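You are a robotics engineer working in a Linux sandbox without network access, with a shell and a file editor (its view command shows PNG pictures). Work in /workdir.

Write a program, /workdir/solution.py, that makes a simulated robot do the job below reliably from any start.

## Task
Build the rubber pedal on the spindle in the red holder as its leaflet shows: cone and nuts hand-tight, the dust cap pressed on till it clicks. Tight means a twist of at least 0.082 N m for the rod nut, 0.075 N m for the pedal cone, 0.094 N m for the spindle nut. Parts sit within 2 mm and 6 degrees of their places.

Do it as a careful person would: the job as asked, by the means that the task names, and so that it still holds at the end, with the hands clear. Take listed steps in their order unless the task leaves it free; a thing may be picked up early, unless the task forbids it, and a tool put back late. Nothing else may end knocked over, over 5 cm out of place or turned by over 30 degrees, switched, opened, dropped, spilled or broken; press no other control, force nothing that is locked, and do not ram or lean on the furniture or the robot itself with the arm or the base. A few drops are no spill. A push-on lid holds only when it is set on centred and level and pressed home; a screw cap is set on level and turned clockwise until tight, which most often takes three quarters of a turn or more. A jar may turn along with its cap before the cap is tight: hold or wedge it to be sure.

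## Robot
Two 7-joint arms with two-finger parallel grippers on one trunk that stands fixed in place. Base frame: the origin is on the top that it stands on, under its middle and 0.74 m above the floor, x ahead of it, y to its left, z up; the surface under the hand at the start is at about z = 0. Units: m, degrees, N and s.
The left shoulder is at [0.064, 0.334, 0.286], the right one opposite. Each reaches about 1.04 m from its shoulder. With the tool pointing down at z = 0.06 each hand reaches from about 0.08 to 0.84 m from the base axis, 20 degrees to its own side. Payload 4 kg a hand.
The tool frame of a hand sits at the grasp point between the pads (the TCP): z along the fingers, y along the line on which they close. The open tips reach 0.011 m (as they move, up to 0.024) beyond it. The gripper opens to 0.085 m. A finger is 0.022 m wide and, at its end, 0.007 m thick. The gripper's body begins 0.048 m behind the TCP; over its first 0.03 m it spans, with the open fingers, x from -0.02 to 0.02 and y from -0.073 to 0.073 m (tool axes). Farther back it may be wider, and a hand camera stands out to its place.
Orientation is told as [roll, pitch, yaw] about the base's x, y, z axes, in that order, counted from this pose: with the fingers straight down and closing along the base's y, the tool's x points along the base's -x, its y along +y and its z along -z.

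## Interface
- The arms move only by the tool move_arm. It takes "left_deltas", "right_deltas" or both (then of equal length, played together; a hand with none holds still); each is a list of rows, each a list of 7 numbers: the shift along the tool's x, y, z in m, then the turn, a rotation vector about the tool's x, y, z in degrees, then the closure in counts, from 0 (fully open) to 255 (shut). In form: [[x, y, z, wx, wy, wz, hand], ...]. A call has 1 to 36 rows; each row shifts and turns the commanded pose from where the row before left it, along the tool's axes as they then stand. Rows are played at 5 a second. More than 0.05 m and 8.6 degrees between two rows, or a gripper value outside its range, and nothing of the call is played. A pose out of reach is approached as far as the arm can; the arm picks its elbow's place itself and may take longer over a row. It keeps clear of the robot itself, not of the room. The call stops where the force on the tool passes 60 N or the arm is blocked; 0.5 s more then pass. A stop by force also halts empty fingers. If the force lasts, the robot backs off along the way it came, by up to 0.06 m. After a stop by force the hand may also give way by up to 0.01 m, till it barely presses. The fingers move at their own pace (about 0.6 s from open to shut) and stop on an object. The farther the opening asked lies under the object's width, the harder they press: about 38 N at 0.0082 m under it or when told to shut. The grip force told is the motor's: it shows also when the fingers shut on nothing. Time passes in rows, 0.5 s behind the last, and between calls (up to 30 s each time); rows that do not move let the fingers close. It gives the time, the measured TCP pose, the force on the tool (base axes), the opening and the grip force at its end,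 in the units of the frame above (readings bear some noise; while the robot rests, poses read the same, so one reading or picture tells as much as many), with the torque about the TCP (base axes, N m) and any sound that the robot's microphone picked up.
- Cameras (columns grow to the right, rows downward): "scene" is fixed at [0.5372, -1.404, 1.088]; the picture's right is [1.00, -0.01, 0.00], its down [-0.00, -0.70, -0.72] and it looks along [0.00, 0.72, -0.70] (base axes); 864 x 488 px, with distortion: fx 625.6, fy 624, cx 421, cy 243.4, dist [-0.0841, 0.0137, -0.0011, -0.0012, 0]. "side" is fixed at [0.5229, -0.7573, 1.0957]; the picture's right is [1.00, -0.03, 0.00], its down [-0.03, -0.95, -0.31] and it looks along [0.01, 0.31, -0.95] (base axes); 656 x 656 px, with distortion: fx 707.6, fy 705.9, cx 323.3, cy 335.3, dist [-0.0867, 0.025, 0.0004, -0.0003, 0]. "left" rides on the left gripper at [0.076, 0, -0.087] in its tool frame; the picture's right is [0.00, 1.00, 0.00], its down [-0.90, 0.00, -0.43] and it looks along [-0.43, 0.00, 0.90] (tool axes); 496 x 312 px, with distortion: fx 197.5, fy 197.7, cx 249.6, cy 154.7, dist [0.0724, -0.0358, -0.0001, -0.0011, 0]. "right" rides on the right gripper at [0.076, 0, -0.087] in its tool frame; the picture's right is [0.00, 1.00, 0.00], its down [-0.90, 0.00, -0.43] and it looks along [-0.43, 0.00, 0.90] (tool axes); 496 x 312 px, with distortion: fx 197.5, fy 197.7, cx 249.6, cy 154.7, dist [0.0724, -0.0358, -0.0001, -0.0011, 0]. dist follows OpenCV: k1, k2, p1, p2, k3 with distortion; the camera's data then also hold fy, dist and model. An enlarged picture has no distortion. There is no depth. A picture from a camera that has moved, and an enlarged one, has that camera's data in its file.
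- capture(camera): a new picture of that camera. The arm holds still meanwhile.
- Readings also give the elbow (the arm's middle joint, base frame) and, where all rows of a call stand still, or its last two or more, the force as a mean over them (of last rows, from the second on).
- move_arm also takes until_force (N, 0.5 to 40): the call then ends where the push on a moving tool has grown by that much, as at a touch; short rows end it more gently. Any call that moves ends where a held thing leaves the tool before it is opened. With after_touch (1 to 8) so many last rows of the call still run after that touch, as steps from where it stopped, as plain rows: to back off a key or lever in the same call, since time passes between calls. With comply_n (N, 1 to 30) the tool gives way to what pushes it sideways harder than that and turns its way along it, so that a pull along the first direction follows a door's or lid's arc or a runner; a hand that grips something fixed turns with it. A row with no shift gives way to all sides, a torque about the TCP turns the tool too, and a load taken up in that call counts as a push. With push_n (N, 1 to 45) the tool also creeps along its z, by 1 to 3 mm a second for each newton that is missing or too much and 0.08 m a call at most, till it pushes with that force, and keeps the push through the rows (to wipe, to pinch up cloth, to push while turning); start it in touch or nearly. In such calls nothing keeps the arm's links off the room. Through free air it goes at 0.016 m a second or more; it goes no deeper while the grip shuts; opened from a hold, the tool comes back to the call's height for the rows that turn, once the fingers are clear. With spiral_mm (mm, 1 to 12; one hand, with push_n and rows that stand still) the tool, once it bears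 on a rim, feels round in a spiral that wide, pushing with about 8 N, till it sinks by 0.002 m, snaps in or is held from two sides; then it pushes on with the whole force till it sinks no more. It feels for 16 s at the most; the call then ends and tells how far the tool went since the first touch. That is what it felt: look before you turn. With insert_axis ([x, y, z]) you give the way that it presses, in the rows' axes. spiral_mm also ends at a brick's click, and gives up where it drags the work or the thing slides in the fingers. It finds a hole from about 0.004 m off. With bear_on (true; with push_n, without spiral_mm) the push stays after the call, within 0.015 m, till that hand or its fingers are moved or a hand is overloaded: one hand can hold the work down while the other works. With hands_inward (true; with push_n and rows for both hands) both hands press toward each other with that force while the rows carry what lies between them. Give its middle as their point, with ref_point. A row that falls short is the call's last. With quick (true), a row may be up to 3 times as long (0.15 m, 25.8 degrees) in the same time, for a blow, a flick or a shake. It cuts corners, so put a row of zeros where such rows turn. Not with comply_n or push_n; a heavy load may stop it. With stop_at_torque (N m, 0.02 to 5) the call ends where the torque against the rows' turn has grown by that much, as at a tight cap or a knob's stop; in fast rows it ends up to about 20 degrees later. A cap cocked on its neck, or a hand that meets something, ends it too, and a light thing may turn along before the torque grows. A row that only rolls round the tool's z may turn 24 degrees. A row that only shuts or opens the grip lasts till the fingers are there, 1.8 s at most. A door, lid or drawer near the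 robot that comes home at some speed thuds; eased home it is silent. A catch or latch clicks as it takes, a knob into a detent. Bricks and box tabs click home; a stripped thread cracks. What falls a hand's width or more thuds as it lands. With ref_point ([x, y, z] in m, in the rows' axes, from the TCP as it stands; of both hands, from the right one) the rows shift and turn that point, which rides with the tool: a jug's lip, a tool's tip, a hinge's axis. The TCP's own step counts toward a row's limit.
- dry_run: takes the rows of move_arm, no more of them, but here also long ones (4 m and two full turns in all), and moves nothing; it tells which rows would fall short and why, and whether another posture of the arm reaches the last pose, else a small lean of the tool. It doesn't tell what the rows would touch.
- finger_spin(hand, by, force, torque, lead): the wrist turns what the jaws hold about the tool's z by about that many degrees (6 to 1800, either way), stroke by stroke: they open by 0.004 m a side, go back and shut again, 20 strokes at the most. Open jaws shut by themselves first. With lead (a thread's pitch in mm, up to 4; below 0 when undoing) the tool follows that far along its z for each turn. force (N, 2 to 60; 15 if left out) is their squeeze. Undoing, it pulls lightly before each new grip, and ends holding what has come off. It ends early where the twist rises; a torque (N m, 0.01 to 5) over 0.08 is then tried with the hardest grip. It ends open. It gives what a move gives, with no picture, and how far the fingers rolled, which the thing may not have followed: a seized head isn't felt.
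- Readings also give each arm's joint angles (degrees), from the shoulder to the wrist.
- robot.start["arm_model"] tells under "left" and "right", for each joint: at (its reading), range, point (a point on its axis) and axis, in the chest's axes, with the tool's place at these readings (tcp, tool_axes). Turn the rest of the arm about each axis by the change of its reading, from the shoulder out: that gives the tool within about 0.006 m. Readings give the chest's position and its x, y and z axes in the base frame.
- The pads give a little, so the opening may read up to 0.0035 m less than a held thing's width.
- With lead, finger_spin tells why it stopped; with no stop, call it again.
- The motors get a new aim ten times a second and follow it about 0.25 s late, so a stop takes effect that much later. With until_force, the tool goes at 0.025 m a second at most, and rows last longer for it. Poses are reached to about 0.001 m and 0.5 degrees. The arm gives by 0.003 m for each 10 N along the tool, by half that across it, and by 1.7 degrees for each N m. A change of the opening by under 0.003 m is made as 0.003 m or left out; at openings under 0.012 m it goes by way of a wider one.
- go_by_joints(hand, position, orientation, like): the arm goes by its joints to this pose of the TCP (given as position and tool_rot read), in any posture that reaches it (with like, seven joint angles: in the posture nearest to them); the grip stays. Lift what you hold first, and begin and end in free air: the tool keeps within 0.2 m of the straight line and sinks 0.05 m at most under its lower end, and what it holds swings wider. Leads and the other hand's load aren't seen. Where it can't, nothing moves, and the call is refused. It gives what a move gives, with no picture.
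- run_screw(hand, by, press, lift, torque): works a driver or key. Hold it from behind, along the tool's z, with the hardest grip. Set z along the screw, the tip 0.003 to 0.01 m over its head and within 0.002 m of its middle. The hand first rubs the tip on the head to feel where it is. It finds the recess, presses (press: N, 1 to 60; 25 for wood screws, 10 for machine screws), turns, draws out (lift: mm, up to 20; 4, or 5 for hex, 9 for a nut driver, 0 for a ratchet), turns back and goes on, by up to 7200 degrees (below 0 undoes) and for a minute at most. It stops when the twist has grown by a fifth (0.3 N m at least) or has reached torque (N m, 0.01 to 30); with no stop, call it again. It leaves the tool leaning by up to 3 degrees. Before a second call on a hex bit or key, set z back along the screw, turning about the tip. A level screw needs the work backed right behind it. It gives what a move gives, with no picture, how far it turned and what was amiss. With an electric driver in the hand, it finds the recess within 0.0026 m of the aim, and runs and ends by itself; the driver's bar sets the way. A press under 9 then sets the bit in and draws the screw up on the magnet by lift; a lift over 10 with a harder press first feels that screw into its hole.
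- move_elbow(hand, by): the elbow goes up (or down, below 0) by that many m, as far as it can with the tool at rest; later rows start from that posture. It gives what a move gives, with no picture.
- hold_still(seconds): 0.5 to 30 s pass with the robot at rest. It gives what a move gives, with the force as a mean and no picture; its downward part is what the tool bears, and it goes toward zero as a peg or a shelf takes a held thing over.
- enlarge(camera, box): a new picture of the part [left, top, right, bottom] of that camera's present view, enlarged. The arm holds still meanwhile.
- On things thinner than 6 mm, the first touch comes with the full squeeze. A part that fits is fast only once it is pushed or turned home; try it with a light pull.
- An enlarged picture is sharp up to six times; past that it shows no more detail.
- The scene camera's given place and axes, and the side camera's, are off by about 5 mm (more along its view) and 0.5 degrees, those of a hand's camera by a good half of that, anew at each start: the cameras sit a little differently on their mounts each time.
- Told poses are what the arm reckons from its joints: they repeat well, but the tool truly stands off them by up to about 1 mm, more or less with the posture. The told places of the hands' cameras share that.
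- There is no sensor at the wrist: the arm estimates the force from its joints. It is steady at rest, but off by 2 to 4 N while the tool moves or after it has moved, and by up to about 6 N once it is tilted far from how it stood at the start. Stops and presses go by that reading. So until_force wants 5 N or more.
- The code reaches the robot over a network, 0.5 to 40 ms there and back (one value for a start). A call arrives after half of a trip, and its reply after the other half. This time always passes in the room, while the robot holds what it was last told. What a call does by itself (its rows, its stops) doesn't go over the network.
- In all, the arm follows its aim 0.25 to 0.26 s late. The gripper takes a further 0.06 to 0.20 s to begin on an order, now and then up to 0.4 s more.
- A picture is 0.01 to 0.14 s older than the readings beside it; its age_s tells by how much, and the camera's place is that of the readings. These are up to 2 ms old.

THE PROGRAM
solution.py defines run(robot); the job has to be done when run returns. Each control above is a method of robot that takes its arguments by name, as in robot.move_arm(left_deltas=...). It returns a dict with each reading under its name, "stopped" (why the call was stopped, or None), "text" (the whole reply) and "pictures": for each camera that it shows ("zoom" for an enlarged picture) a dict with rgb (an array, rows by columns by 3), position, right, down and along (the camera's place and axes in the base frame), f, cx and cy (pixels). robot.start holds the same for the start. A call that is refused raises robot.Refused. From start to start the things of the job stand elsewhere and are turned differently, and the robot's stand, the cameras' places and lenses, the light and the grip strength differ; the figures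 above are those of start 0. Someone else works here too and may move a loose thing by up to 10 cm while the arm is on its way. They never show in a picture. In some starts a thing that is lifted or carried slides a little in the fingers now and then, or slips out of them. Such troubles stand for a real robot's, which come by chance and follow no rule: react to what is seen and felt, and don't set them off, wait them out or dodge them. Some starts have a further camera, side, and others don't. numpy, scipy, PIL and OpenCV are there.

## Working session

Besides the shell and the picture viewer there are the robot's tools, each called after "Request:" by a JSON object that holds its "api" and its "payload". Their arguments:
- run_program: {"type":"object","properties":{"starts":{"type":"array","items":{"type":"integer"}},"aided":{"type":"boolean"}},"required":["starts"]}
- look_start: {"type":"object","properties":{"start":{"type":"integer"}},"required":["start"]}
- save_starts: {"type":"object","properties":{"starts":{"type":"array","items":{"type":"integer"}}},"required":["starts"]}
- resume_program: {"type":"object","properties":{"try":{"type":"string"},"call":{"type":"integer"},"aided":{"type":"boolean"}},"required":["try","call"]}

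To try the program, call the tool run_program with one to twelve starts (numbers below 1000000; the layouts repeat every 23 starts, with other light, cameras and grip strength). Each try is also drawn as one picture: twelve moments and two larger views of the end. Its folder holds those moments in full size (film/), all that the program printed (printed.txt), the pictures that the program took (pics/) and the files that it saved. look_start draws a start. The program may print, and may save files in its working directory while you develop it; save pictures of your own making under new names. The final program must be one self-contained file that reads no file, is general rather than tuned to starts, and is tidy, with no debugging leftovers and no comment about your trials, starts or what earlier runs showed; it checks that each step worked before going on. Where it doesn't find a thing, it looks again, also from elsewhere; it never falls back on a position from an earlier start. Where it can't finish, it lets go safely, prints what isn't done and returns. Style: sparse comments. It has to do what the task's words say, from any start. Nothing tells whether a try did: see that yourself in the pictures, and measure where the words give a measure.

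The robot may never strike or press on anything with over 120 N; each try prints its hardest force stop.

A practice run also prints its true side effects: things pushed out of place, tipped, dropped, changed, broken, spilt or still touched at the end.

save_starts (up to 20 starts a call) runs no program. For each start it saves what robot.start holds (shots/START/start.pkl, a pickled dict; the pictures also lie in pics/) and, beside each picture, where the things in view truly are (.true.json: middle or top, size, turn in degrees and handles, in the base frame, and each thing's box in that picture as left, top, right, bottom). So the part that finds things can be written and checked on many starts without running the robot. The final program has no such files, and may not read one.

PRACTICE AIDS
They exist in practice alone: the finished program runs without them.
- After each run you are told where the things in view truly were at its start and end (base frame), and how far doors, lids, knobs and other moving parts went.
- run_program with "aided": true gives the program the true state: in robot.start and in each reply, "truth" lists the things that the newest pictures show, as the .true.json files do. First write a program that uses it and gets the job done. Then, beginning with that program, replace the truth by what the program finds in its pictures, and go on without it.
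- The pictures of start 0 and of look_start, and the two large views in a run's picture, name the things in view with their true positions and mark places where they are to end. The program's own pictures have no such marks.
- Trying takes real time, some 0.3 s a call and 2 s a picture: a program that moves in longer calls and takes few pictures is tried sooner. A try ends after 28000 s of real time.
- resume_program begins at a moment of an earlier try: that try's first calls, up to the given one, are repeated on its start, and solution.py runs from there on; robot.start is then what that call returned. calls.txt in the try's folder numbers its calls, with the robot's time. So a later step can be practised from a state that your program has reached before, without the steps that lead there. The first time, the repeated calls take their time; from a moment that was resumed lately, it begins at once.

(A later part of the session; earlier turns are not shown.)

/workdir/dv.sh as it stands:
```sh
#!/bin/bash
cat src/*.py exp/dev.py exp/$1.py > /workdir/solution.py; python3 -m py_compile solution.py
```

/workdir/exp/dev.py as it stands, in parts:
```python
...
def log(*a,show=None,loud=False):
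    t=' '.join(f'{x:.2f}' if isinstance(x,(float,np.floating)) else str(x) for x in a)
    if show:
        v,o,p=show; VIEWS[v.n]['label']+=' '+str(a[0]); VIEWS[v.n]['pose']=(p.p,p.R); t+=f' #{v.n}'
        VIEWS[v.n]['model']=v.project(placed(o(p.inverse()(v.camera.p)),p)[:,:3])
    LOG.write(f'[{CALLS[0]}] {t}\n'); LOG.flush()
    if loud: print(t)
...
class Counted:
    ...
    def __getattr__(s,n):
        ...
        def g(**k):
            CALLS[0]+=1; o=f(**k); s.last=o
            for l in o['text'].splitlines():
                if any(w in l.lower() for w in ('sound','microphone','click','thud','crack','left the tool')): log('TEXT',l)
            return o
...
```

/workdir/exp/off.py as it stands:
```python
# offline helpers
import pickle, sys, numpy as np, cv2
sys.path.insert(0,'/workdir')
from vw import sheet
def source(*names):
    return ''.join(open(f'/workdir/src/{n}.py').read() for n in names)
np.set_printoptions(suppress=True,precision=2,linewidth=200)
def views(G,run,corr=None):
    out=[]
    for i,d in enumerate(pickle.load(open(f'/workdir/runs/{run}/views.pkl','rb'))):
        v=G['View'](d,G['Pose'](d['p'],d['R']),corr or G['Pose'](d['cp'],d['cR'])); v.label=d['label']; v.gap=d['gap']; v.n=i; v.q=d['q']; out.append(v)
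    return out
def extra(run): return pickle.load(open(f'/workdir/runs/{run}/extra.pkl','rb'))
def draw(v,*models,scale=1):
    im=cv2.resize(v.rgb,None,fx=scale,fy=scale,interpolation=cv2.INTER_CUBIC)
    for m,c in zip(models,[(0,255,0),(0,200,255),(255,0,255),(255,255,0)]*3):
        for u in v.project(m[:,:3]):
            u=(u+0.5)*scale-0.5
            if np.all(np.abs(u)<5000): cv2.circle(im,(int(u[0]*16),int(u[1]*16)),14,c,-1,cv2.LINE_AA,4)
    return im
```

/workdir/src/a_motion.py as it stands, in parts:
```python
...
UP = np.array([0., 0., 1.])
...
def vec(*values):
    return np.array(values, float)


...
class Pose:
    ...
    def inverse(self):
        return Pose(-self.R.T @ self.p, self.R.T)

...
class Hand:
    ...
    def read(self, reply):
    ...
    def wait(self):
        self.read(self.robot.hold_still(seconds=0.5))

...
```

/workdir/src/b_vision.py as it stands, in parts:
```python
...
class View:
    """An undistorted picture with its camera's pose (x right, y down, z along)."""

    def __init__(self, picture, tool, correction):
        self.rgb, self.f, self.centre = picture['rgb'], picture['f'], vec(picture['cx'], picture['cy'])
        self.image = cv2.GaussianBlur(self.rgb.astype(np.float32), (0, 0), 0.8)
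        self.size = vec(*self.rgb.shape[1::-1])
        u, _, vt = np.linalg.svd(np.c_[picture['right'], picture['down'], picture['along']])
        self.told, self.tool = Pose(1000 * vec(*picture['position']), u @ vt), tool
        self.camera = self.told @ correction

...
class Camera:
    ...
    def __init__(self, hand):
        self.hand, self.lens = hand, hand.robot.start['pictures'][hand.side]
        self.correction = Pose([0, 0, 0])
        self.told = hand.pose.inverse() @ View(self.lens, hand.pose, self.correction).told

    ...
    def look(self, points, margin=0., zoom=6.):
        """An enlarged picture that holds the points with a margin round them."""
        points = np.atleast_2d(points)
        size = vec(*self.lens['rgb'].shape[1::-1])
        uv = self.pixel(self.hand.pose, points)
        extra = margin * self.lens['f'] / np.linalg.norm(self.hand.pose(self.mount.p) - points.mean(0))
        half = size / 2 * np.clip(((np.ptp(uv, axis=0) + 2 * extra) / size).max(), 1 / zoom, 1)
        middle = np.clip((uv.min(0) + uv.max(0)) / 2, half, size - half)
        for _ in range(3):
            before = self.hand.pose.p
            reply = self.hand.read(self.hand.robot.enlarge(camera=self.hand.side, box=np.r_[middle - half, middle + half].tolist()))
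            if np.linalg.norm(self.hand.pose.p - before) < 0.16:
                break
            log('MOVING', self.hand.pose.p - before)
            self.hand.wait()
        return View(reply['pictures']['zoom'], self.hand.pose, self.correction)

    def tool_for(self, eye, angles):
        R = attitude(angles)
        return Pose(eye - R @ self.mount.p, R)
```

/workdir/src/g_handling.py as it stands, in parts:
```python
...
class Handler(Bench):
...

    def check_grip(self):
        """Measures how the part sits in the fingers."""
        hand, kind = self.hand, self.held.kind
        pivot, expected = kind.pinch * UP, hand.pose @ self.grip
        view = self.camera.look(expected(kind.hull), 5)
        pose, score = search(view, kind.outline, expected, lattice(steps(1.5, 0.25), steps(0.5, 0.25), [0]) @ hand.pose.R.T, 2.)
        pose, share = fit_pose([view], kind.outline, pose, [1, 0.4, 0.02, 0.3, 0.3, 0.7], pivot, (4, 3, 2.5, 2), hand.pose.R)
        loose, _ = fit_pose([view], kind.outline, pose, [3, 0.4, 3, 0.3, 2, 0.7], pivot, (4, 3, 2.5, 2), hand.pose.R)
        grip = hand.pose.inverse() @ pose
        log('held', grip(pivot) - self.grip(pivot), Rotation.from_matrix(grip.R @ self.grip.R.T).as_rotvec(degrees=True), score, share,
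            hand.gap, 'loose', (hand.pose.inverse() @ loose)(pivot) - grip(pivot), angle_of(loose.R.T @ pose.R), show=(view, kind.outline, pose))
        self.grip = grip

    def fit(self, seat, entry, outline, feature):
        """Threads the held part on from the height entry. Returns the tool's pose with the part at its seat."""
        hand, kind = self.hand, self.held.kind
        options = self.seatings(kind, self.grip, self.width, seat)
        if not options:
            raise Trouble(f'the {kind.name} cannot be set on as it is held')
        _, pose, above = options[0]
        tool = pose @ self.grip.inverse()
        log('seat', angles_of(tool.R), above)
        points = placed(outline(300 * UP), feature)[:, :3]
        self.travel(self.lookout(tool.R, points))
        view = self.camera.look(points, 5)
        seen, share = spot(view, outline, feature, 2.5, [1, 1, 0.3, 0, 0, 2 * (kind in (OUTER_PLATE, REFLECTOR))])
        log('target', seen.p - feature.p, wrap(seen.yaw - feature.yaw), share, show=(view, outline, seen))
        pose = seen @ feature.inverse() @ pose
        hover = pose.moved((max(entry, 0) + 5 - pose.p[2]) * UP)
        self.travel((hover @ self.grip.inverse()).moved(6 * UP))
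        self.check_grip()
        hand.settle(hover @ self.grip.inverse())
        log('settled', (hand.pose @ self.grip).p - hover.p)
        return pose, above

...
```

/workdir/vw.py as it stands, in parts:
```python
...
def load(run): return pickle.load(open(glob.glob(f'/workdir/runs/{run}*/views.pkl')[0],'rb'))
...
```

View /workdir/tmp/m1.png

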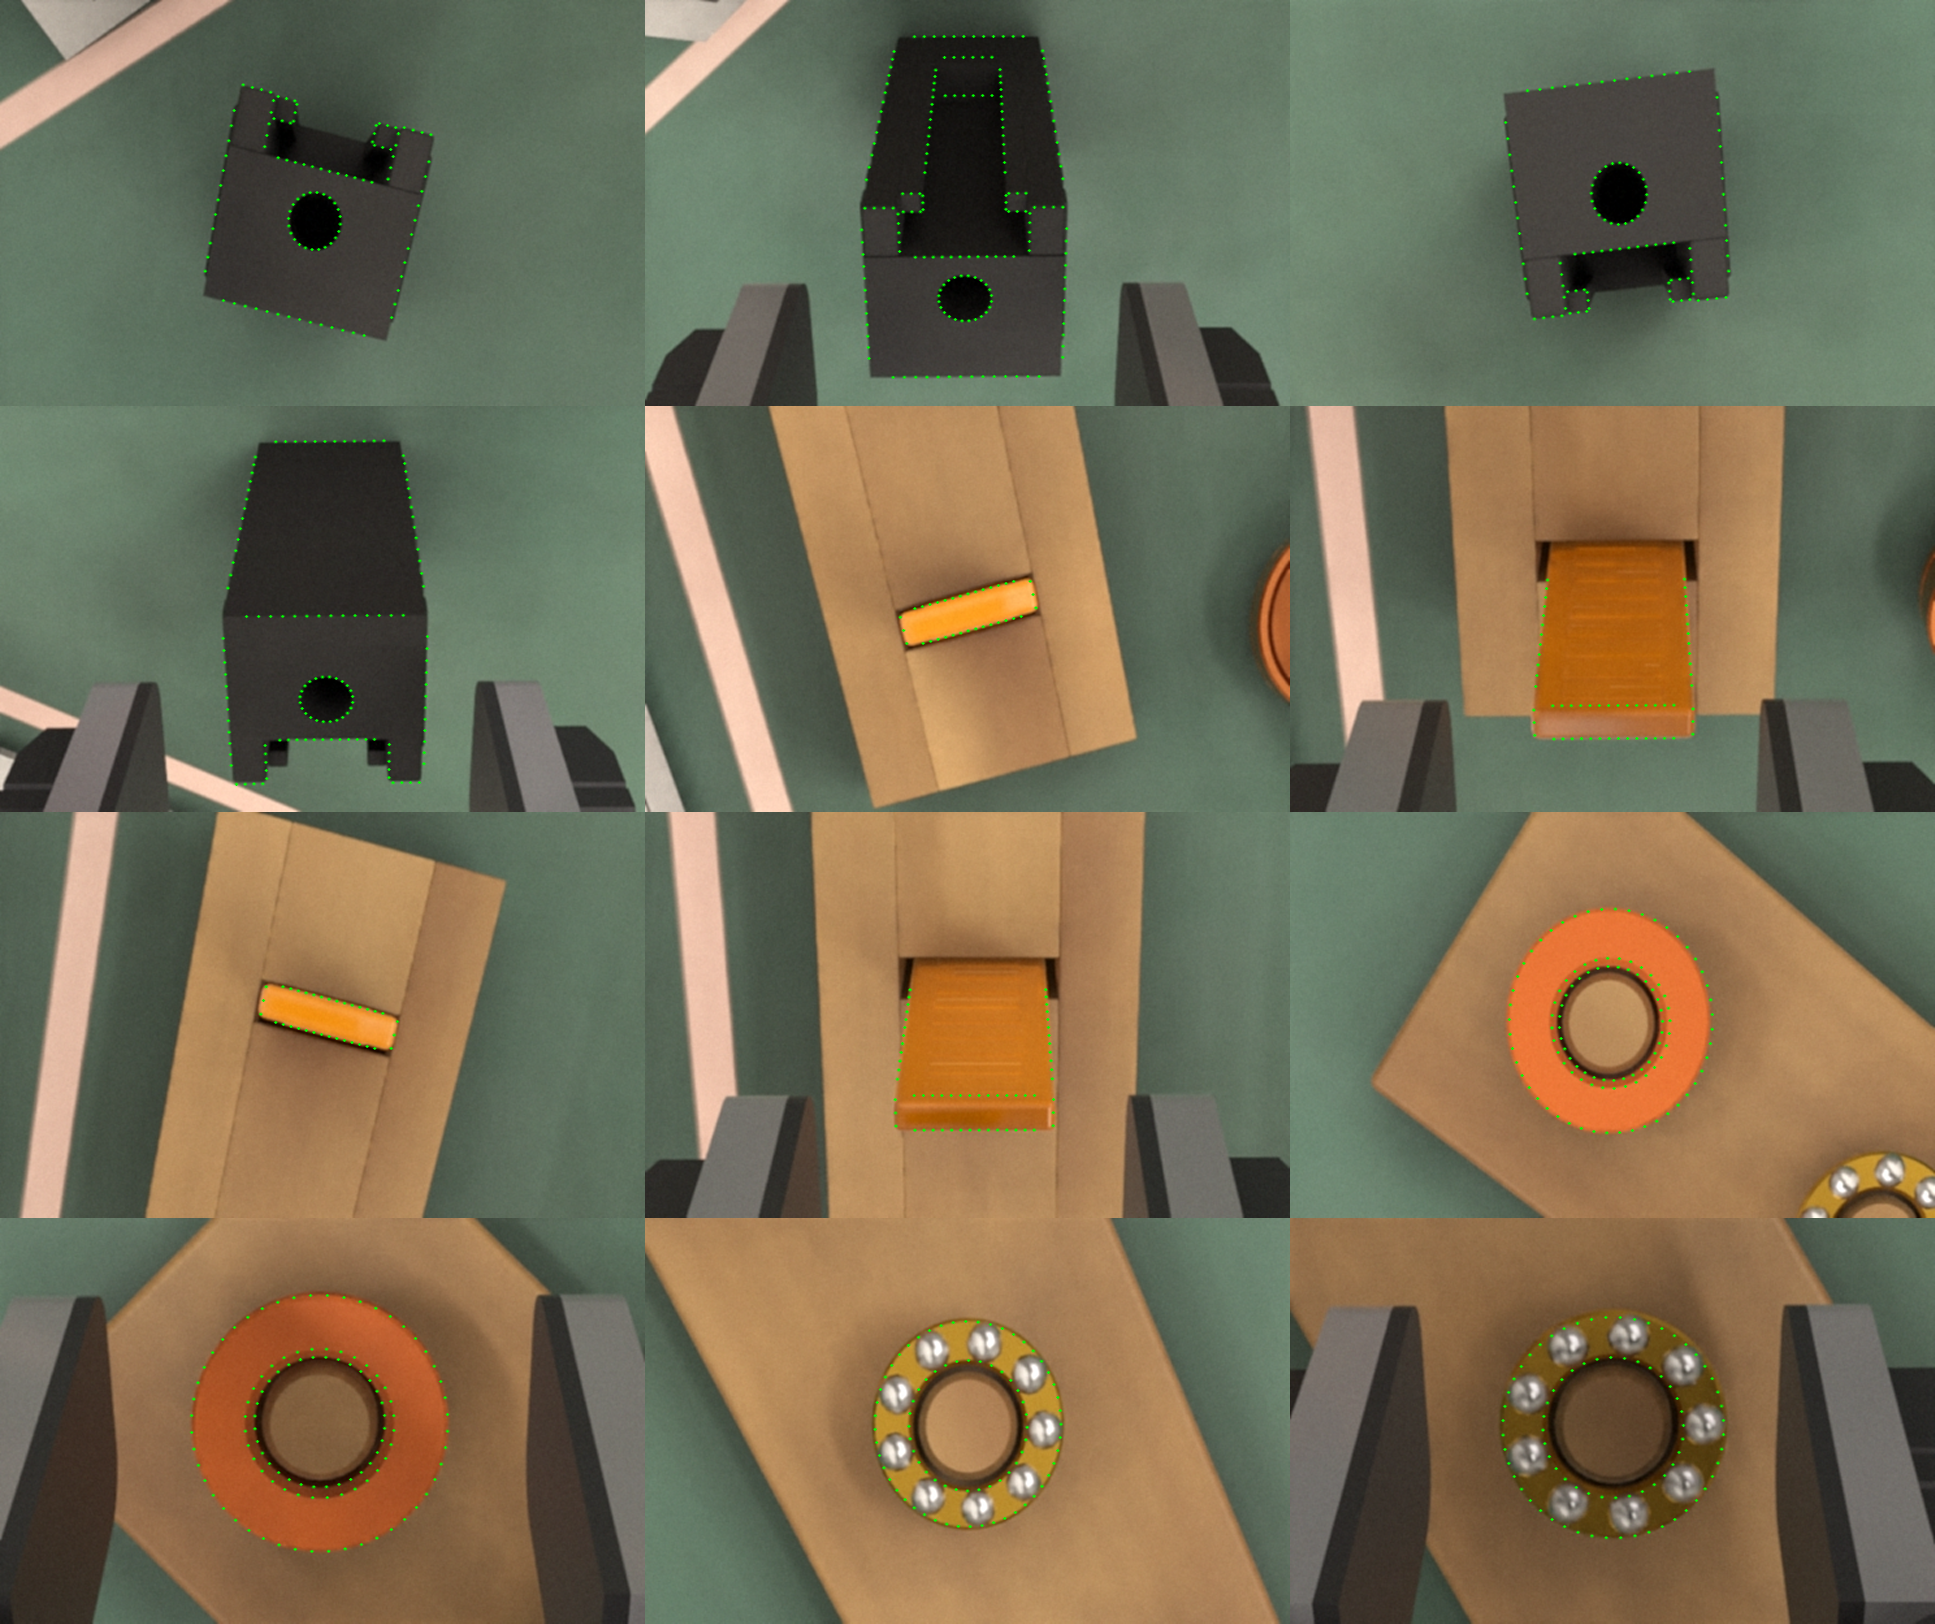

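```bash
cd /workdir && python3 - <<'EOF'
s=open('src/b_vision.py').read()
a=s.index("        for _ in range(3):\n            before"); b=s.index("    def tool_for")
s=s[:a]+'''        for _ in range(3):
            reply = self.hand.robot.enlarge(camera=self.hand.side, box=np.r_[middle - half, middle + half].tolist())
            view = View(reply['pictures']['zoom'], self.correction)
            view.tool = view.told @ self.told.inverse()
            if np.linalg.norm(view.told.p - self.hand.pose(self.told.p)) < 0.35:
                break
            log('MOVING', view.told.p - self.hand.pose(self.told.p))
            self.hand.wait()
        return view

'''+s[b:]
s=s.replace("def __init__(self, picture, tool, correction):","def __init__(self, picture, correction):")
s=s.replace("self.told, self.tool = Pose(1000 * vec(*picture['position']), u @ vt), tool","self.told = Pose(1000 * vec(*picture['position']), u @ vt)")
s=s.replace("View(self.lens, hand.pose, self.correction)","View(self.lens, self.correction)")
open('src/b_vision.py','w').write(s)
s=open('src/g_handling.py').read()
a=s.index("    def check_grip"); b=s.index("    def fit(")
t=s[a:b].replace('''        pivot, expected = kind.pinch * UP, hand.pose @ self.grip
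        view = self.camera.look(expected(kind.hull), 5)
''','''        view = self.camera.look((hand.pose @ self.grip)(kind.hull), 5)
        pivot, expected = kind.pinch * UP, view.tool @ self.grip
''').replace("hand.pose.R","view.tool.R").replace("hand.pose.inverse()","view.tool.inverse()")
open('src/g_handling.py','w').write(s[:a]+t+s[b:])
s=open('exp/off.py').read()
s=s.replace("v=G['View'](d,G['Pose'](d['p'],d['R']),corr or G['Pose'](d['cp'],d['cR']));","v=G['View'](d,corr or G['Pose'](d['cp'],d['cR'])); v.tool=G['Pose'](d['p'],d['R']);")
open('exp/off.py','w').write(s)
s=open('exp/dev.py').read()
s=s.replace("o=f(**k); s.last=o","o=f(**k); s.last=o if 'time_s' in o else s.last")
open('exp/dev.py','w').write(s)
EOF
./dv.sh e10
```

```text
(no output)
```

Request:
{"api": "resume_program", "payload": {"try": "012_start0", "call": 317, "aided": true}}

```text
start 0: the program ran to its end; ended at 952 s after 210 calls; force stops 0; side effects: none; picture: runs/015_start0/film.png
truly, at the start (base frame, m): dust seal middle [0.404, -0.333, 0.021], turned -36.0 degrees; pedal ball race middle [0.438, -0.358, 0.021], turned -36.0 degrees; inner plate middle [0.521, -0.26, 0.043], turned -55.0 degrees; pedal barrel middle [0.567, -0.233, 0.033], turned -3.0 degrees; tread block middle [0.587, -0.174, 0.033], turned 4.0 degrees; tread block middle [0.635, -0.262, 0.033], turned 73.0 degrees; pedal reflector middle [0.748, -0.331, 0.031], turned -46.0 degrees; pedal reflector middle [0.783, -0.366, 0.031], turned -46.0 degrees; outer plate middle [0.863, -0.455, 0.014], turned -45.0 degrees; race cup middle [0.703, -0.356, 0.005], turned -46.0 degrees; pedal ball race middle [0.472, -0.382, 0.021], turned -36.0 degrees; brass washer middle [0.506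, -0.407, 0.02], turned -36.0 degrees; rod nut middle [0.488, -0.534, 0.004], turned 63.0 degrees; rod nut middle [0.842, -0.503, 0.004], turned 98.0 degrees; pedal cone middle [0.836, -0.632, 0.007], turned -120.0 degrees; spindle nut middle [0.74, -0.51, 0.004], turned -163.0 degrees
truly, at the end (base frame, m): inner plate middle [0.658, -0.389, 0.077], turned -45.0 degrees; pedal barrel middle [0.658, -0.389, 0.074], turned -14.0 degrees; tread block middle [0.679, -0.409, 0.074], turned -46.0 degrees; tread block middle [0.637, -0.368, 0.074], turned 135.0 degrees; pedal reflector middle [0.684, -0.415, 0.081], turned -46.0 degrees; pedal reflector middle [0.631, -0.362, 0.081], turned -45.0 degrees; outer plate middle [0.658, -0.389, 0.109], turned -45.0 degrees; race cup middle [0.657, -0.389, 0.112], turned 30.0 degrees; pedal ball race middle [0.657, -0.388, 0.114], turned -28.0 degrees; brass washer middle [0.506, -0.407, 0.02], turned -36.0 degrees; rod nut middle [0.678, -0.409, 0.114], turned 78.0 degrees; rod nut middle [0.842, -0.503, 0.004], turned 98.0 degrees; pedal cone middle [0.658, -0.389, 0.124], turned -178.0 degrees; spindle nut middle [0.74, -0.51, 0.004], turned -163.0 degrees; pedal dust cap middle [0.59, -0.309, 0.016], turned 106.0 degrees; slotted block middle [0.766, -0.349, 0.011], turned -46.0 degrees
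```

```bash
cd /workdir && cat runs/015_start0/log.txt | grep -v "true \(outer\|dust\|inner\|pedal bar\)\|settled" | cut -c1-260 | sed 's/stopped in row.*/STOP/'
```

```text
[328] spin 90 90.00 2 7.40 None [-89.9   0.1   0.1] [0.12 0.51 2.08]
[330]   true rod nut [ 28.4   0.7 117. ] [0.113, 0.121] yaw -134.85 tilt 0
[331] spin 180 180.00 2 9.30 None [-180.3   -0.1    0.1] [0.42 1.51 1.78]
[333]   true rod nut [ 29.1   1.4 117. ] [0.113, 0.121] yaw 45.15 tilt 0
[334] spin 720 720.00 5 68.30 None [-179.4   -0.4    0.3] [-0.94  0.72  0.58]
[336] spin 720 301.00 4 30.30 the twist at the wrist rose to the torque asked for [-72.6  -0.8   0.2] [-0.05  1.84 -0.12]
[338]   true rod nut [ 28.4   0.7 114. ] [0.11, 0.118] yaw 123.15 tilt 0
[339] grip race cup 46.81 [-121.   10.    0.] 25.20 room 2.97
[342] MOVING [ 0.67 -0.29 -0.13]
[344] MOVING [ 0.79 -0.46 -0.03]
[346] MOVING [ 0.89 -0.46 -0.03]
[347] sight race cup [ 702.79 -356.79    0.16] -46.00 1.00 #0
[349] MOVING [ 0.47 -0.18  0.2 ]
[351] MOVING [ 0.49 -0.21  0.1 ]
[353] MOVING [ 0.4  -0.26  0.1 ]
[354] hover [ 0.08 -0.04 -0.  ] 0.43 #1
[354] both [ 702.83 -356.83    0.25] -46.00 0.65
[355] at [ 0.23 -0.11  0.42]
[356] gap 26.00 35.60 [ 0.  -0.2  0.1]
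[358] MOVING [ 0.56 -0.14  0.2 ]
[360] MOVING [ 0.47 -0.08  0.3 ]
[362] MOVING [ 0.47 -0.08  0.3 ]
[363] held [ 0.54 -0.02  0.  ] [0.01 0.   0.01] 0.38 0.36 26.00 loose [-1.1  -0.09  1.28] 0.04 #2
[363] seat [-45.34   9.9   -0.01] 0
[365] MOVING [0.63 0.22 0.  ]
[367] MOVING [ 0.52  0.11 -0.  ]
[369] MOVING [0.63 0.22 0.  ]
[370] target [-0.07  0.17 -0.  ] 0.00 0.98 #3
[372] MOVING [0.7  0.15 0.4 ]
[374] MOVING [0.83 0.13 0.3 ]
[376] MOVING [0.83 0.03 0.3 ]
[377] held [-1.05  0.61  0.  ] [0.01 0.01 0.01] 0.60 0.40 26.00 loose [-0.23  0.02  0.36] 0.13 #4
[383] lower 136.50 -> [ -0.5    0.48 135.81] [-1.8 -0.8 -0.7] None
[384] lower 133.50 -> [ -0.57   0.55 134.61] [-1.4 -0.8 -1.1] None
[385] lower 130.50 -> [ -0.8    0.78 129.41] [-1.1 -1.  -0.7] None
[386] lower 127.50 -> [ -0.77   0.62 128.21] [-0.8 -0.7 -0.7] None
[387] lower 124.50 -> [ -0.33   0.48 124.21] [-0.8 -0.4 -0.6] None
[388] lower 121.50 -> [ -0.4    0.38 121.91] [-0.5 -0.7 -0.5] None
[389] lower 118.50 -> [ -0.5    0.18 118.11] [-0.2 -0.4 -1. ] None
[390] lower 115.50 -> [ -0.4    0.08 116.01] [-0.4 -0.4 -1. ] None
[391] lower 112.50 -> [ -0.5    0.08 112.51] [-0.1 -0.7 -1.1] None
[392] lower 109.50 -> [ -0.13  -0.02 110.71] [-1.3 -0.9  2.3] None
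[393] lower 106.50 -> [ -0.27   0.12 110.91] [ 0.2 -1.3  0.4] STOP
[394]   true race cup [  0.2   0.6 115. ] [0.11, 0.121] yaw 75.15 tilt 1
[394]   true rod nut [ 29.1   1.4 114. ] [0.11, 0.118] yaw 123.15 tilt 0
[397] MOVING [0.55 0.06 0.2 ]
[399] MOVING [0.43 0.28 0.2 ]
[401] MOVING [0.55 0.16 0.2 ]
[403]   true race cup [ -0.5  -0.1 112. ] [0.107, 0.118] yaw 75.15 tilt 0
[403]   true rod nut [ 28.4   0.7 114. ] [0.11, 0.118] yaw 123.15 tilt 0
[403] SAVED race cup call 403
[403] grip ball race 24.78 [-6. -0.  0.] 20.60 room 16.79
[406] MOVING [0.46 0.1  0.07]
[408] MOVING [0.46 0.1  0.17]
[410] MOVING [0.36 0.1  0.07]
[411] sight ball race [ 471.86 -382.85   18.95] -36.00 0.68 #6
[413] MOVING [ 0.44 -0.05  0.1 ]
[415] MOVING [ 0.61  0.09 -0.03]
[417] MOVING [ 0.61  0.09 -0.03]
[418] hover [ 0.41  0.08 -0.05] 0.73 #7
[418] both [ 471.89 -382.78   18.23] -36.00 0.72
[425] at [ 0.11  0.01 -0.36]
[426] gap 21.30 32.10 [ 0.3 -0.9  0. ]
[428] MOVING [0.84 0.27 0.1 ]
[430] MOVING [0.84 0.27 0.1 ]
[432] MOVING [0.74 0.27 0.  ]
[433] held [-0.67 -0.   -0.  ] [ 0.01 -0.02 -0.  ] 0.60 0.65 21.30 loose [ 0.1   0.01 -0.19] 0.20 #8
[433] seat [-0.15  0.02 -0.01] 12
[435] MOVING [ 0.45  0.15 -0.07]
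[437] MOVING [ 0.45  0.13 -0.07]
[439] MOVING [ 0.45  0.03 -0.07]
[440] target [ 0.06 -0.03 -0.05] 0.00 0.89 #9
[442] MOVING [ 0.95 -0.2   0.23]
[444] MOVING [0.55 0.03 0.03]
[446] MOVING [0.55 0.03 0.03]
[447] held [-0.01 -0.01 -0.  ] [ 0.03 -0.08 -0.  ] 0.55 0.68 21.30 loose [ 0.16 -0.01 -0.22] 0.10 #10
[454] lower 136.50 -> [  0.43   0.27 137.38] [ 0.5 -0.4 -0.5] None
[455] lower 133.50 -> [  0.43   0.47 133.68] [ 1.  -0.4  0.2] None
[456] lower 130.50 -> [  0.33   0.27 130.58] [ 1.  -0.3  0.4] None
[457] lower 127.50 -> [  0.23   0.17 126.78] [ 1.4 -0.3  0. ] None
[458] lower 124.50 -> [  0.33   0.17 124.98] [0.8 0.1 0. ] None
[459] lower 121.50 -> [  0.43   0.27 121.48] [ 1.1  0.7 -0.2] None
[460]   true tread block [29.1  1.4 74. ] [0.041, 0.107] yaw -0.85 tilt 0
[460]   true tread block [-29.5   0.5  74. ] [0.041, 0.107] yaw -179.85 tilt 0
[460]   true pedal reflector [36.9  0.7 81. ] [0.055, 0.107] yaw -0.85 tilt 0
[460]   true pedal reflector [-38.    0.5  81. ] [0.055, 0.107] yaw 0.15 tilt 0
[460]   true race cup [ -0.5  -0.1 112. ] [0.107, 0.118] yaw 75.15 tilt 0
[460]   true pedal ball race [  0.9   1.3 124. ] [0.122, 0.126] yaw 15.15 tilt 0
[460]   true rod nut [ 28.4   0.7 114. ] [0.11, 0.118] yaw 123.15 tilt 0
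[463] MOVING [0.45 0.1  0.  ]
[465] MOVING [0.4  0.25 0.04]
[467] MOVING [ 0.55  0.1  -0.1 ]
[469]   true tread block [29.1  1.4 74. ] [0.041, 0.107] yaw -0.85 tilt 0
[469]   true tread block [-29.5   0.5  74. ] [0.041, 0.107] yaw -179.85 tilt 0
[469]   true pedal reflector [36.9  0.7 81. ] [0.055, 0.107] yaw -0.85 tilt 0
[469]   true pedal reflector [-38.    0.5  81. ] [0.055, 0.107] yaw 0.15 tilt 0
[469]   true race cup [ -0.5  -0.1 112. ] [0.107, 0.118] yaw 75.15 tilt 0
[469]   true pedal ball race [ -1.3   0.6 114. ] [0.112, 0.117] yaw 17.15 tilt 0
[469]   true rod nut [ 28.4   0.7 114. ] [0.11, 0.118] yaw 123.15 tilt 0
[469] SAVED ball race call 469
[469] grip cone 80.39 [-15.  20.  -0.] 18.80 room 25.00
[472] MOVING [0.76 0.45 0.12]
[474] MOVING [ 0.86  0.35 -0.08]
[476] MOVING [ 0.76  0.35 -0.08]
[477] sight cone [ 836.   -632.14   -0.05] -120.00 1.00 #12
[479] MOVING [ 0.46  0.41 -0.29]
[481] MOVING [ 0.32 -0.03  0.31]
[483] hover [ 0.05 -0.21 -0.07] 0.87 #13
[483] both [ 835.97 -632.22   -0.5 ] -120.00 0.89
[490] at [ 0.09 -0.22 -0.11]
[491] gap 18.70 28.90 [-0.1  1.6 -0.4]
[493] held [-0.58  0.01  0.  ] [-0.  0. -0.] 0.70 0.49 18.70 loose [-0.25 -0.05  0.32] 0.16 #14
[493] seat [-0.15 19.69 -0.19] 0
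[495] MOVING [0.6  0.52 0.08]
[497] MOVING [0.6  0.42 0.08]
[499] MOVING [0.6  0.42 0.08]
[500] target [ 0.02  0.01 -0.03] 0.00 0.93 #15
[502] held [-0.35 -0.11  0.  ] [-0.01  0.   -0.01] 0.63 0.38 18.70 loose [-1.03 -0.11  1.58] 1.28 #16
[509] lower 136.50 -> [  0.53   0.27 137.34] [-1.2  0.7  0.3] None
[510] lower 133.50 -> [ -0.28   0.12 131.03] [-2.5  0.1 -1. ] None
[511] lower 130.50 -> [ -0.29   0.07 131.53] [-2.9  0.2 -0.6] None
[512] lower 127.50 -> [ -0.23   0.07 129.33] [-2.8  0.2  0.8] None
[513] lower 124.50 -> [ -0.23   0.07 124.93] [-2.7  0.5  1. ] None
[514] lower 121.50 -> [ -0.07   0.27 121.54] [-3.2  0.2  1.2] None
[515]   true race cup [ -0.5  -0.1 112. ] [0.107, 0.118] yaw 75.15 tilt 0
[515]   true pedal ball race [ -1.3   0.6 114. ] [0.112, 0.117] yaw 17.15 tilt 0
[515]   true rod nut [ 28.4   0.7 114. ] [0.11, 0.118] yaw 123.15 tilt 0
[515]   true pedal cone [  0.2   0.6 129. ] [0.122, 0.136] yaw -60.85 tilt 1
[515] SAVED cone_on call 515
[516] spin 720 28.00 2 29.80 the grip shut on nothing [-40.64  13.9    5.6 ] [-1.92  3.11  0.6 ]
[518]   true race cup [ -0.5  -0.1 112. ] [0.107, 0.118] yaw 75.15 tilt 0
[518]   true pedal ball race [ -1.3   0.6 114. ] [0.112, 0.117] yaw 17.15 tilt 0
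[518]   true rod nut [ 28.4   0.7 114. ] [0.11, 0.118] yaw 123.15 tilt 0
[518]   true pedal cone [  0.2   0.6 124. ] [0.117, 0.131] yaw -132.85 tilt 0
[521] MOVING [ 0.6   0.25 -0.13]
[523] MOVING [ 0.7   0.15 -0.13]
[525] MOVING [ 0.7   0.25 -0.13]
[527]   true race cup [ -0.5  -0.1 112. ] [0.107, 0.118] yaw 75.15 tilt 0
[527]   true pedal ball race [ -1.3   0.6 114. ] [0.112, 0.117] yaw 17.15 tilt 0
[527]   true rod nut [ 28.4   0.7 114. ] [0.11, 0.118] yaw 123.15 tilt 0
[527]   true pedal cone [  0.2   0.6 124. ] [0.117, 0.131] yaw -132.85 tilt 0
[527] SAVED cone call 527
```

```bash
cd /workdir && cat > tmp/t4.py <<'EOF'
from exp.off import *
exec(source('a_motion','b_vision'))
for runs in (['008_start0','009_start0'],['007_start1'],['007_start2']):
    V=[v for r in runs for v in views(globals(),r)]
    rel=[v.tool.inverse()@v.told for v in V]; P=np.array([r.p for r in rel]); Rm=Rotation.from_matrix([r.R for r in rel]); m=Rm.mean(); rv=(Rm*m.inv()).as_rotvec(degrees=True)
    print(runs,P.mean(0),P.std(0),rv.std(0),m.as_rotvec(degrees=True))
    A=np.vstack([np.c_[v.tool.R,np.eye(3)] for v in V]); b=np.concatenate([v.told.p-v.tool.p for v in V]); x=np.linalg.lstsq(A,b,rcond=None)[0]; print(x,(A@x-b).reshape(-1,3).std(0))
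for s in (0,1,2):
    S=pickle.load(open(f'shots/{s}/start.pkl','rb')); p=S['pictures']['right']; R=Rotation.from_euler('xyz',S['right_tool_rot'],degrees=True).as_matrix()@np.diag([-1.,1,-1])
    print(R.T@(np.array(p['position'])-S['right_position'])*1000,p['position'],p['right'])
EOF
./py tmp/t4.py
```

```text
['008_start0', '009_start0'] [ 76.45  -0.03 -85.94] [0.27 0.31 0.16] [0.04 0.05 0.03] [-19.97 -19.95  88.42]
[ 76.3    0.05 -86.61   0.41  -0.04  -0.65] [0.15 0.18 0.14]
['007_start1'] [ 76.43   0.05 -86.15] [0.19 0.16 0.16] [0.08 0.06 0.04] [-19.98 -19.88  88.33]
[ 76.31  -0.08 -86.28   0.23  -0.12  -0.1 ] [0.13 0.11 0.17]
['007_start2'] [ 76.43  -0.03 -86.16] [0.22 0.19 0.21] [0.06 0.05 0.04] [-19.99 -19.89  88.3 ]
[ 76.26   0.04 -86.35   0.24   0.16  -0.14] [0.18 0.16 0.2 ]
[ 76.1    0.22 -86.  ] [ 0.33 -0.47  0.46] [0. 1. 0.]
[ 76.2    0.03 -86.4 ] [ 0.31 -0.49  0.49] [-0.  1. -0.]
[ 76.2   0.3 -86. ] [ 0.35 -0.46  0.49] [-0.  1. -0.]
```

```bash
cd /workdir && ls && wc -l src/*.py exp/*.py && cat src/a_motion.py
```

```text
__pycache__
dv.sh
exp
mk.sh
mont.py
pics
py
runs
shots
solution.py
src
start0
tmp
vw.py
  202 src/a_motion.py
  218 src/b_vision.py
  105 src/c_space.py
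  141 src/d_parts.py
  122 src/e_bench.py
  165 src/g_handling.py
   86 exp/base.py
   61 exp/dev.py
   17 exp/e1.py
   35 exp/e10.py
   24 exp/e2.py
   31 exp/e3.py
   37 exp/e4.py
   20 exp/e5.py
   37 exp/e6.py
   18 exp/e7.py
   29 exp/e8.py
   64 exp/e9.py
   63 exp/fit.py
   20 exp/off.py
 1495 total
"""Builds the rubber pedal on the spindle in the red holder, in the order of its leaflet.

Lengths are in mm and angles in degrees. The right hand does the work and finds everything with its own camera.
A hand's attitude is (heading, tilt, roll): the heading points to the camera's side, the tilt leans the fingers that way.
"""
import itertools

import cv2
import numpy as np
from scipy.optimize import least_squares
from scipy.spatial.transform import Rotation

UP = np.array([0., 0., 1.])
FLIP = np.diag([1., -1., -1.])
UPPER_ARM, FOREARM, WRIST_TO_TCP = 420.8, 314.3, 309.5


class Trouble(Exception):
    """A step went wrong in a way that another try may mend."""


def vec(*values):
    return np.array(values, float)


def wrap(angle, period=360.):
    return (angle + period / 2) % period - period / 2


def turn(rotvec):
    return Rotation.from_rotvec(rotvec, degrees=True).as_matrix()


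def about_z(angle):
    return turn([0, 0, angle])


def toward(angle):
    return about_z(angle)[:, 0]


def bearing(v):
    return np.degrees(np.arctan2(v[1], v[0]))


def angle_of(R):
    return np.degrees(Rotation.from_matrix(R).magnitude())


def attitude(angles):
    return Rotation.from_euler('ZYX', np.asarray(angles, float) * [1, -1, 1], degrees=True).as_matrix() @ FLIP


def angles_of(R):
    return Rotation.from_matrix(R @ FLIP).as_euler('ZYX', degrees=True) * [1, -1, 1]


def tip_reach(gap):
    """How far the fingertips stand beyond the TCP at this opening."""
    return np.sqrt(57.5 ** 2 - (gap / 2 - 5.65) ** 2) - 33


def closure(gap):
    return int(round(np.interp(gap, [0, 11.2, 25.3, 52, 85.3], [252, 220, 180, 100, 0])))


class Pose:
    def __init__(self, p, R=np.eye(3)):
        self.p, self.R = np.array(p, float), R

    def __call__(self, points):
        return np.asarray(points, float) @ self.R.T + self.p

    def __matmul__(self, other):
        return Pose(self(other.p), self.R @ other.R)

    def inverse(self):
        return Pose(-self.R.T @ self.p, self.R.T)

    def moved(self, shift):
        return Pose(self.p + shift, self.R)

    @property
    def yaw(self):
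        return bearing(self.R[:, 0])

    @property
    def lean(self):
        return np.degrees(np.arccos(np.clip(self.R[2, 2], -1, 1)))


class Hand:
    def __init__(self, robot, side):
        self.robot, self.side, self.count = robot, side, 0
        self.shoulder = 1000 * (vec(*robot.start['chest position']) + robot.start['arm_model'][side]['point'][1])
        self.read(robot.start)
        self.sync()

    def read(self, reply):
        def get(name):
            return np.array(reply[f'{self.side}_{name}'], float)
        R = Rotation.from_euler('xyz', get('tool_rot'), degrees=True).as_matrix() @ np.diag([-1., 1., -1.])
        self.pose = Pose(1000 * get('position'), R)
        self.joints, self.force, self.elbow = get('joint angles'), get('ft_force'), 1000 * get('elbow')
        self.gap, self.squeeze = 1000 * float(get('finger_gap')), float(get('grasp_force'))
        return reply

    def sync(self):
        """Takes the measured pose for the commanded one."""
        self.aim, self.angles = self.pose.p.copy(), angles_of(self.pose.R)
        q = self.joints
        near = bearing(self.aim - self.shoulder) + q[6] + q[4] * np.cos(np.radians(q[5]))
        self.angles[0] = near + wrap(self.angles[0] - near)

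    def unwound(self, pose):
        angles = angles_of(pose.R)
        ahead = bearing(pose.p - self.shoulder)
        angles[0] = ahead + wrap(angles[0] - ahead)
        return angles

    def posture(self, pose):
        """Wrist distance, wrist bend, wrist roll and elbow place with the elbow up."""
        z = pose.R[:, 2]
        wrist = pose.p - WRIST_TO_TCP * z
        span = np.linalg.norm(wrist - self.shoulder)
        out = (wrist - self.shoulder) / span
        side = np.cross(UP, out)
        along = min((span ** 2 + UPPER_ARM ** 2 - FOREARM ** 2) / (2 * span), UPPER_ARM)
        elbow = self.shoulder + along * out + np.sqrt(UPPER_ARM ** 2 - along ** 2) * np.cross(out, side) / np.linalg.norm(side)
        forearm = (wrist - elbow) / np.linalg.norm(wrist - elbow)
        hinge = np.cross(forearm, z)
        bend = np.degrees(np.arctan2(np.linalg.norm(hinge), forearm @ z))
        roll = np.degrees(np.arctan2(np.cross(hinge, pose.R[:, 1]) @ z, -hinge @ pose.R[:, 1]))
        return span, bend, roll, elbow

    def reaches(self, pose, spare=0.):
        span, bend, roll, _ = self.posture(pose)
        return 265 + spare < span < 729 - spare and 12 + spare / 2 < bend < 112 and abs(roll) < 168 - spare / 2

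    def rows(self, p, angles, step):
        shift, swing = p - self.aim, angles - self.angles
        n = int(max(1, np.ceil(np.linalg.norm(shift) / step), np.ceil(np.linalg.norm(swing) / 7.5)))
        rows, R = [], attitude(self.angles)
        for i in range(1, n + 1):
            after = attitude(self.angles + swing * i / n)
            spin = Rotation.from_matrix(R.T @ after).as_rotvec(degrees=True)
            rows.append([*(R.T @ shift / n / 1000).tolist(), *spin.tolist(), self.count])
            R = after
        self.aim, self.angles = np.array(p, float), np.array(angles, float)
        return rows

    def rest(self, n):
        return [[0, 0, 0, 0, 0, 0, self.count]] * n

    def play(self, rows, **options):
        """Plays the rows; returns why they were stopped, if they were."""
        for i in range(0, len(rows), 36):
            self.reply = self.read(self.robot.move_arm(**{f'{self.side}_deltas': rows[i:i + 36]}, **options))
            if self.reply['stopped']:
                self.sync()
                return self.reply['stopped']
        return None

    def off_aim(self):
        return np.linalg.norm(self.pose.p - self.aim) > 2.5 or angle_of(self.pose.R.T @ attitude(self.angles)) > 0.9

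    def move(self, *poses, step=35.):
        """Goes through the poses in free air."""
        for _ in range(3):
            stopped = self.play([row for pose in poses for row in self.rows(pose.p, self.unwound(pose), step) + self.rest(1)])
            if stopped:
                raise Trouble(f'a move was stopped: {stopped}')
            if not self.off_aim():
                return
            self.sync()
            self.raise_elbow(5)
            poses = poses[-1:]
        raise Trouble('a pose is out of reach')

    def settle(self, goal, within=0.2):
        """Brings the measured pose to the goal. The arm ignores tiny steps, so each one goes by way of a small hop."""
        for _ in range(6):
            shift, swing = goal.p - self.pose.p, wrap(angles_of(goal.R) - angles_of(self.pose.R))
            if np.linalg.norm(shift * [1, 1, 0.4]) < within and np.abs(swing).max() < 1.5 * within:
                return
            p, angles = self.aim + shift, self.angles + swing
            if self.play(self.rows(p + 3 * UP, angles, 20) + self.rest(1) + self.rows(p, angles, 1.5) + self.rest(1)):
                raise Trouble('the hand met something')

    def shift(self, by, step=10., **options):
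        return self.play(self.rows(self.aim + by, self.angles, step) + self.rest(not options), **options)

    def wait(self):
        self.read(self.robot.hold_still(seconds=0.5))

    def raise_elbow(self, sag=25.):
        if self.posture(self.pose)[3][2] - self.elbow[2] > sag:
            self.read(self.robot.move_elbow(hand=self.side, by=0.3))

    def grip(self, gap):
        self.count = closure(gap) if gap > 0 else 255
        self.play(self.rest(1))
```

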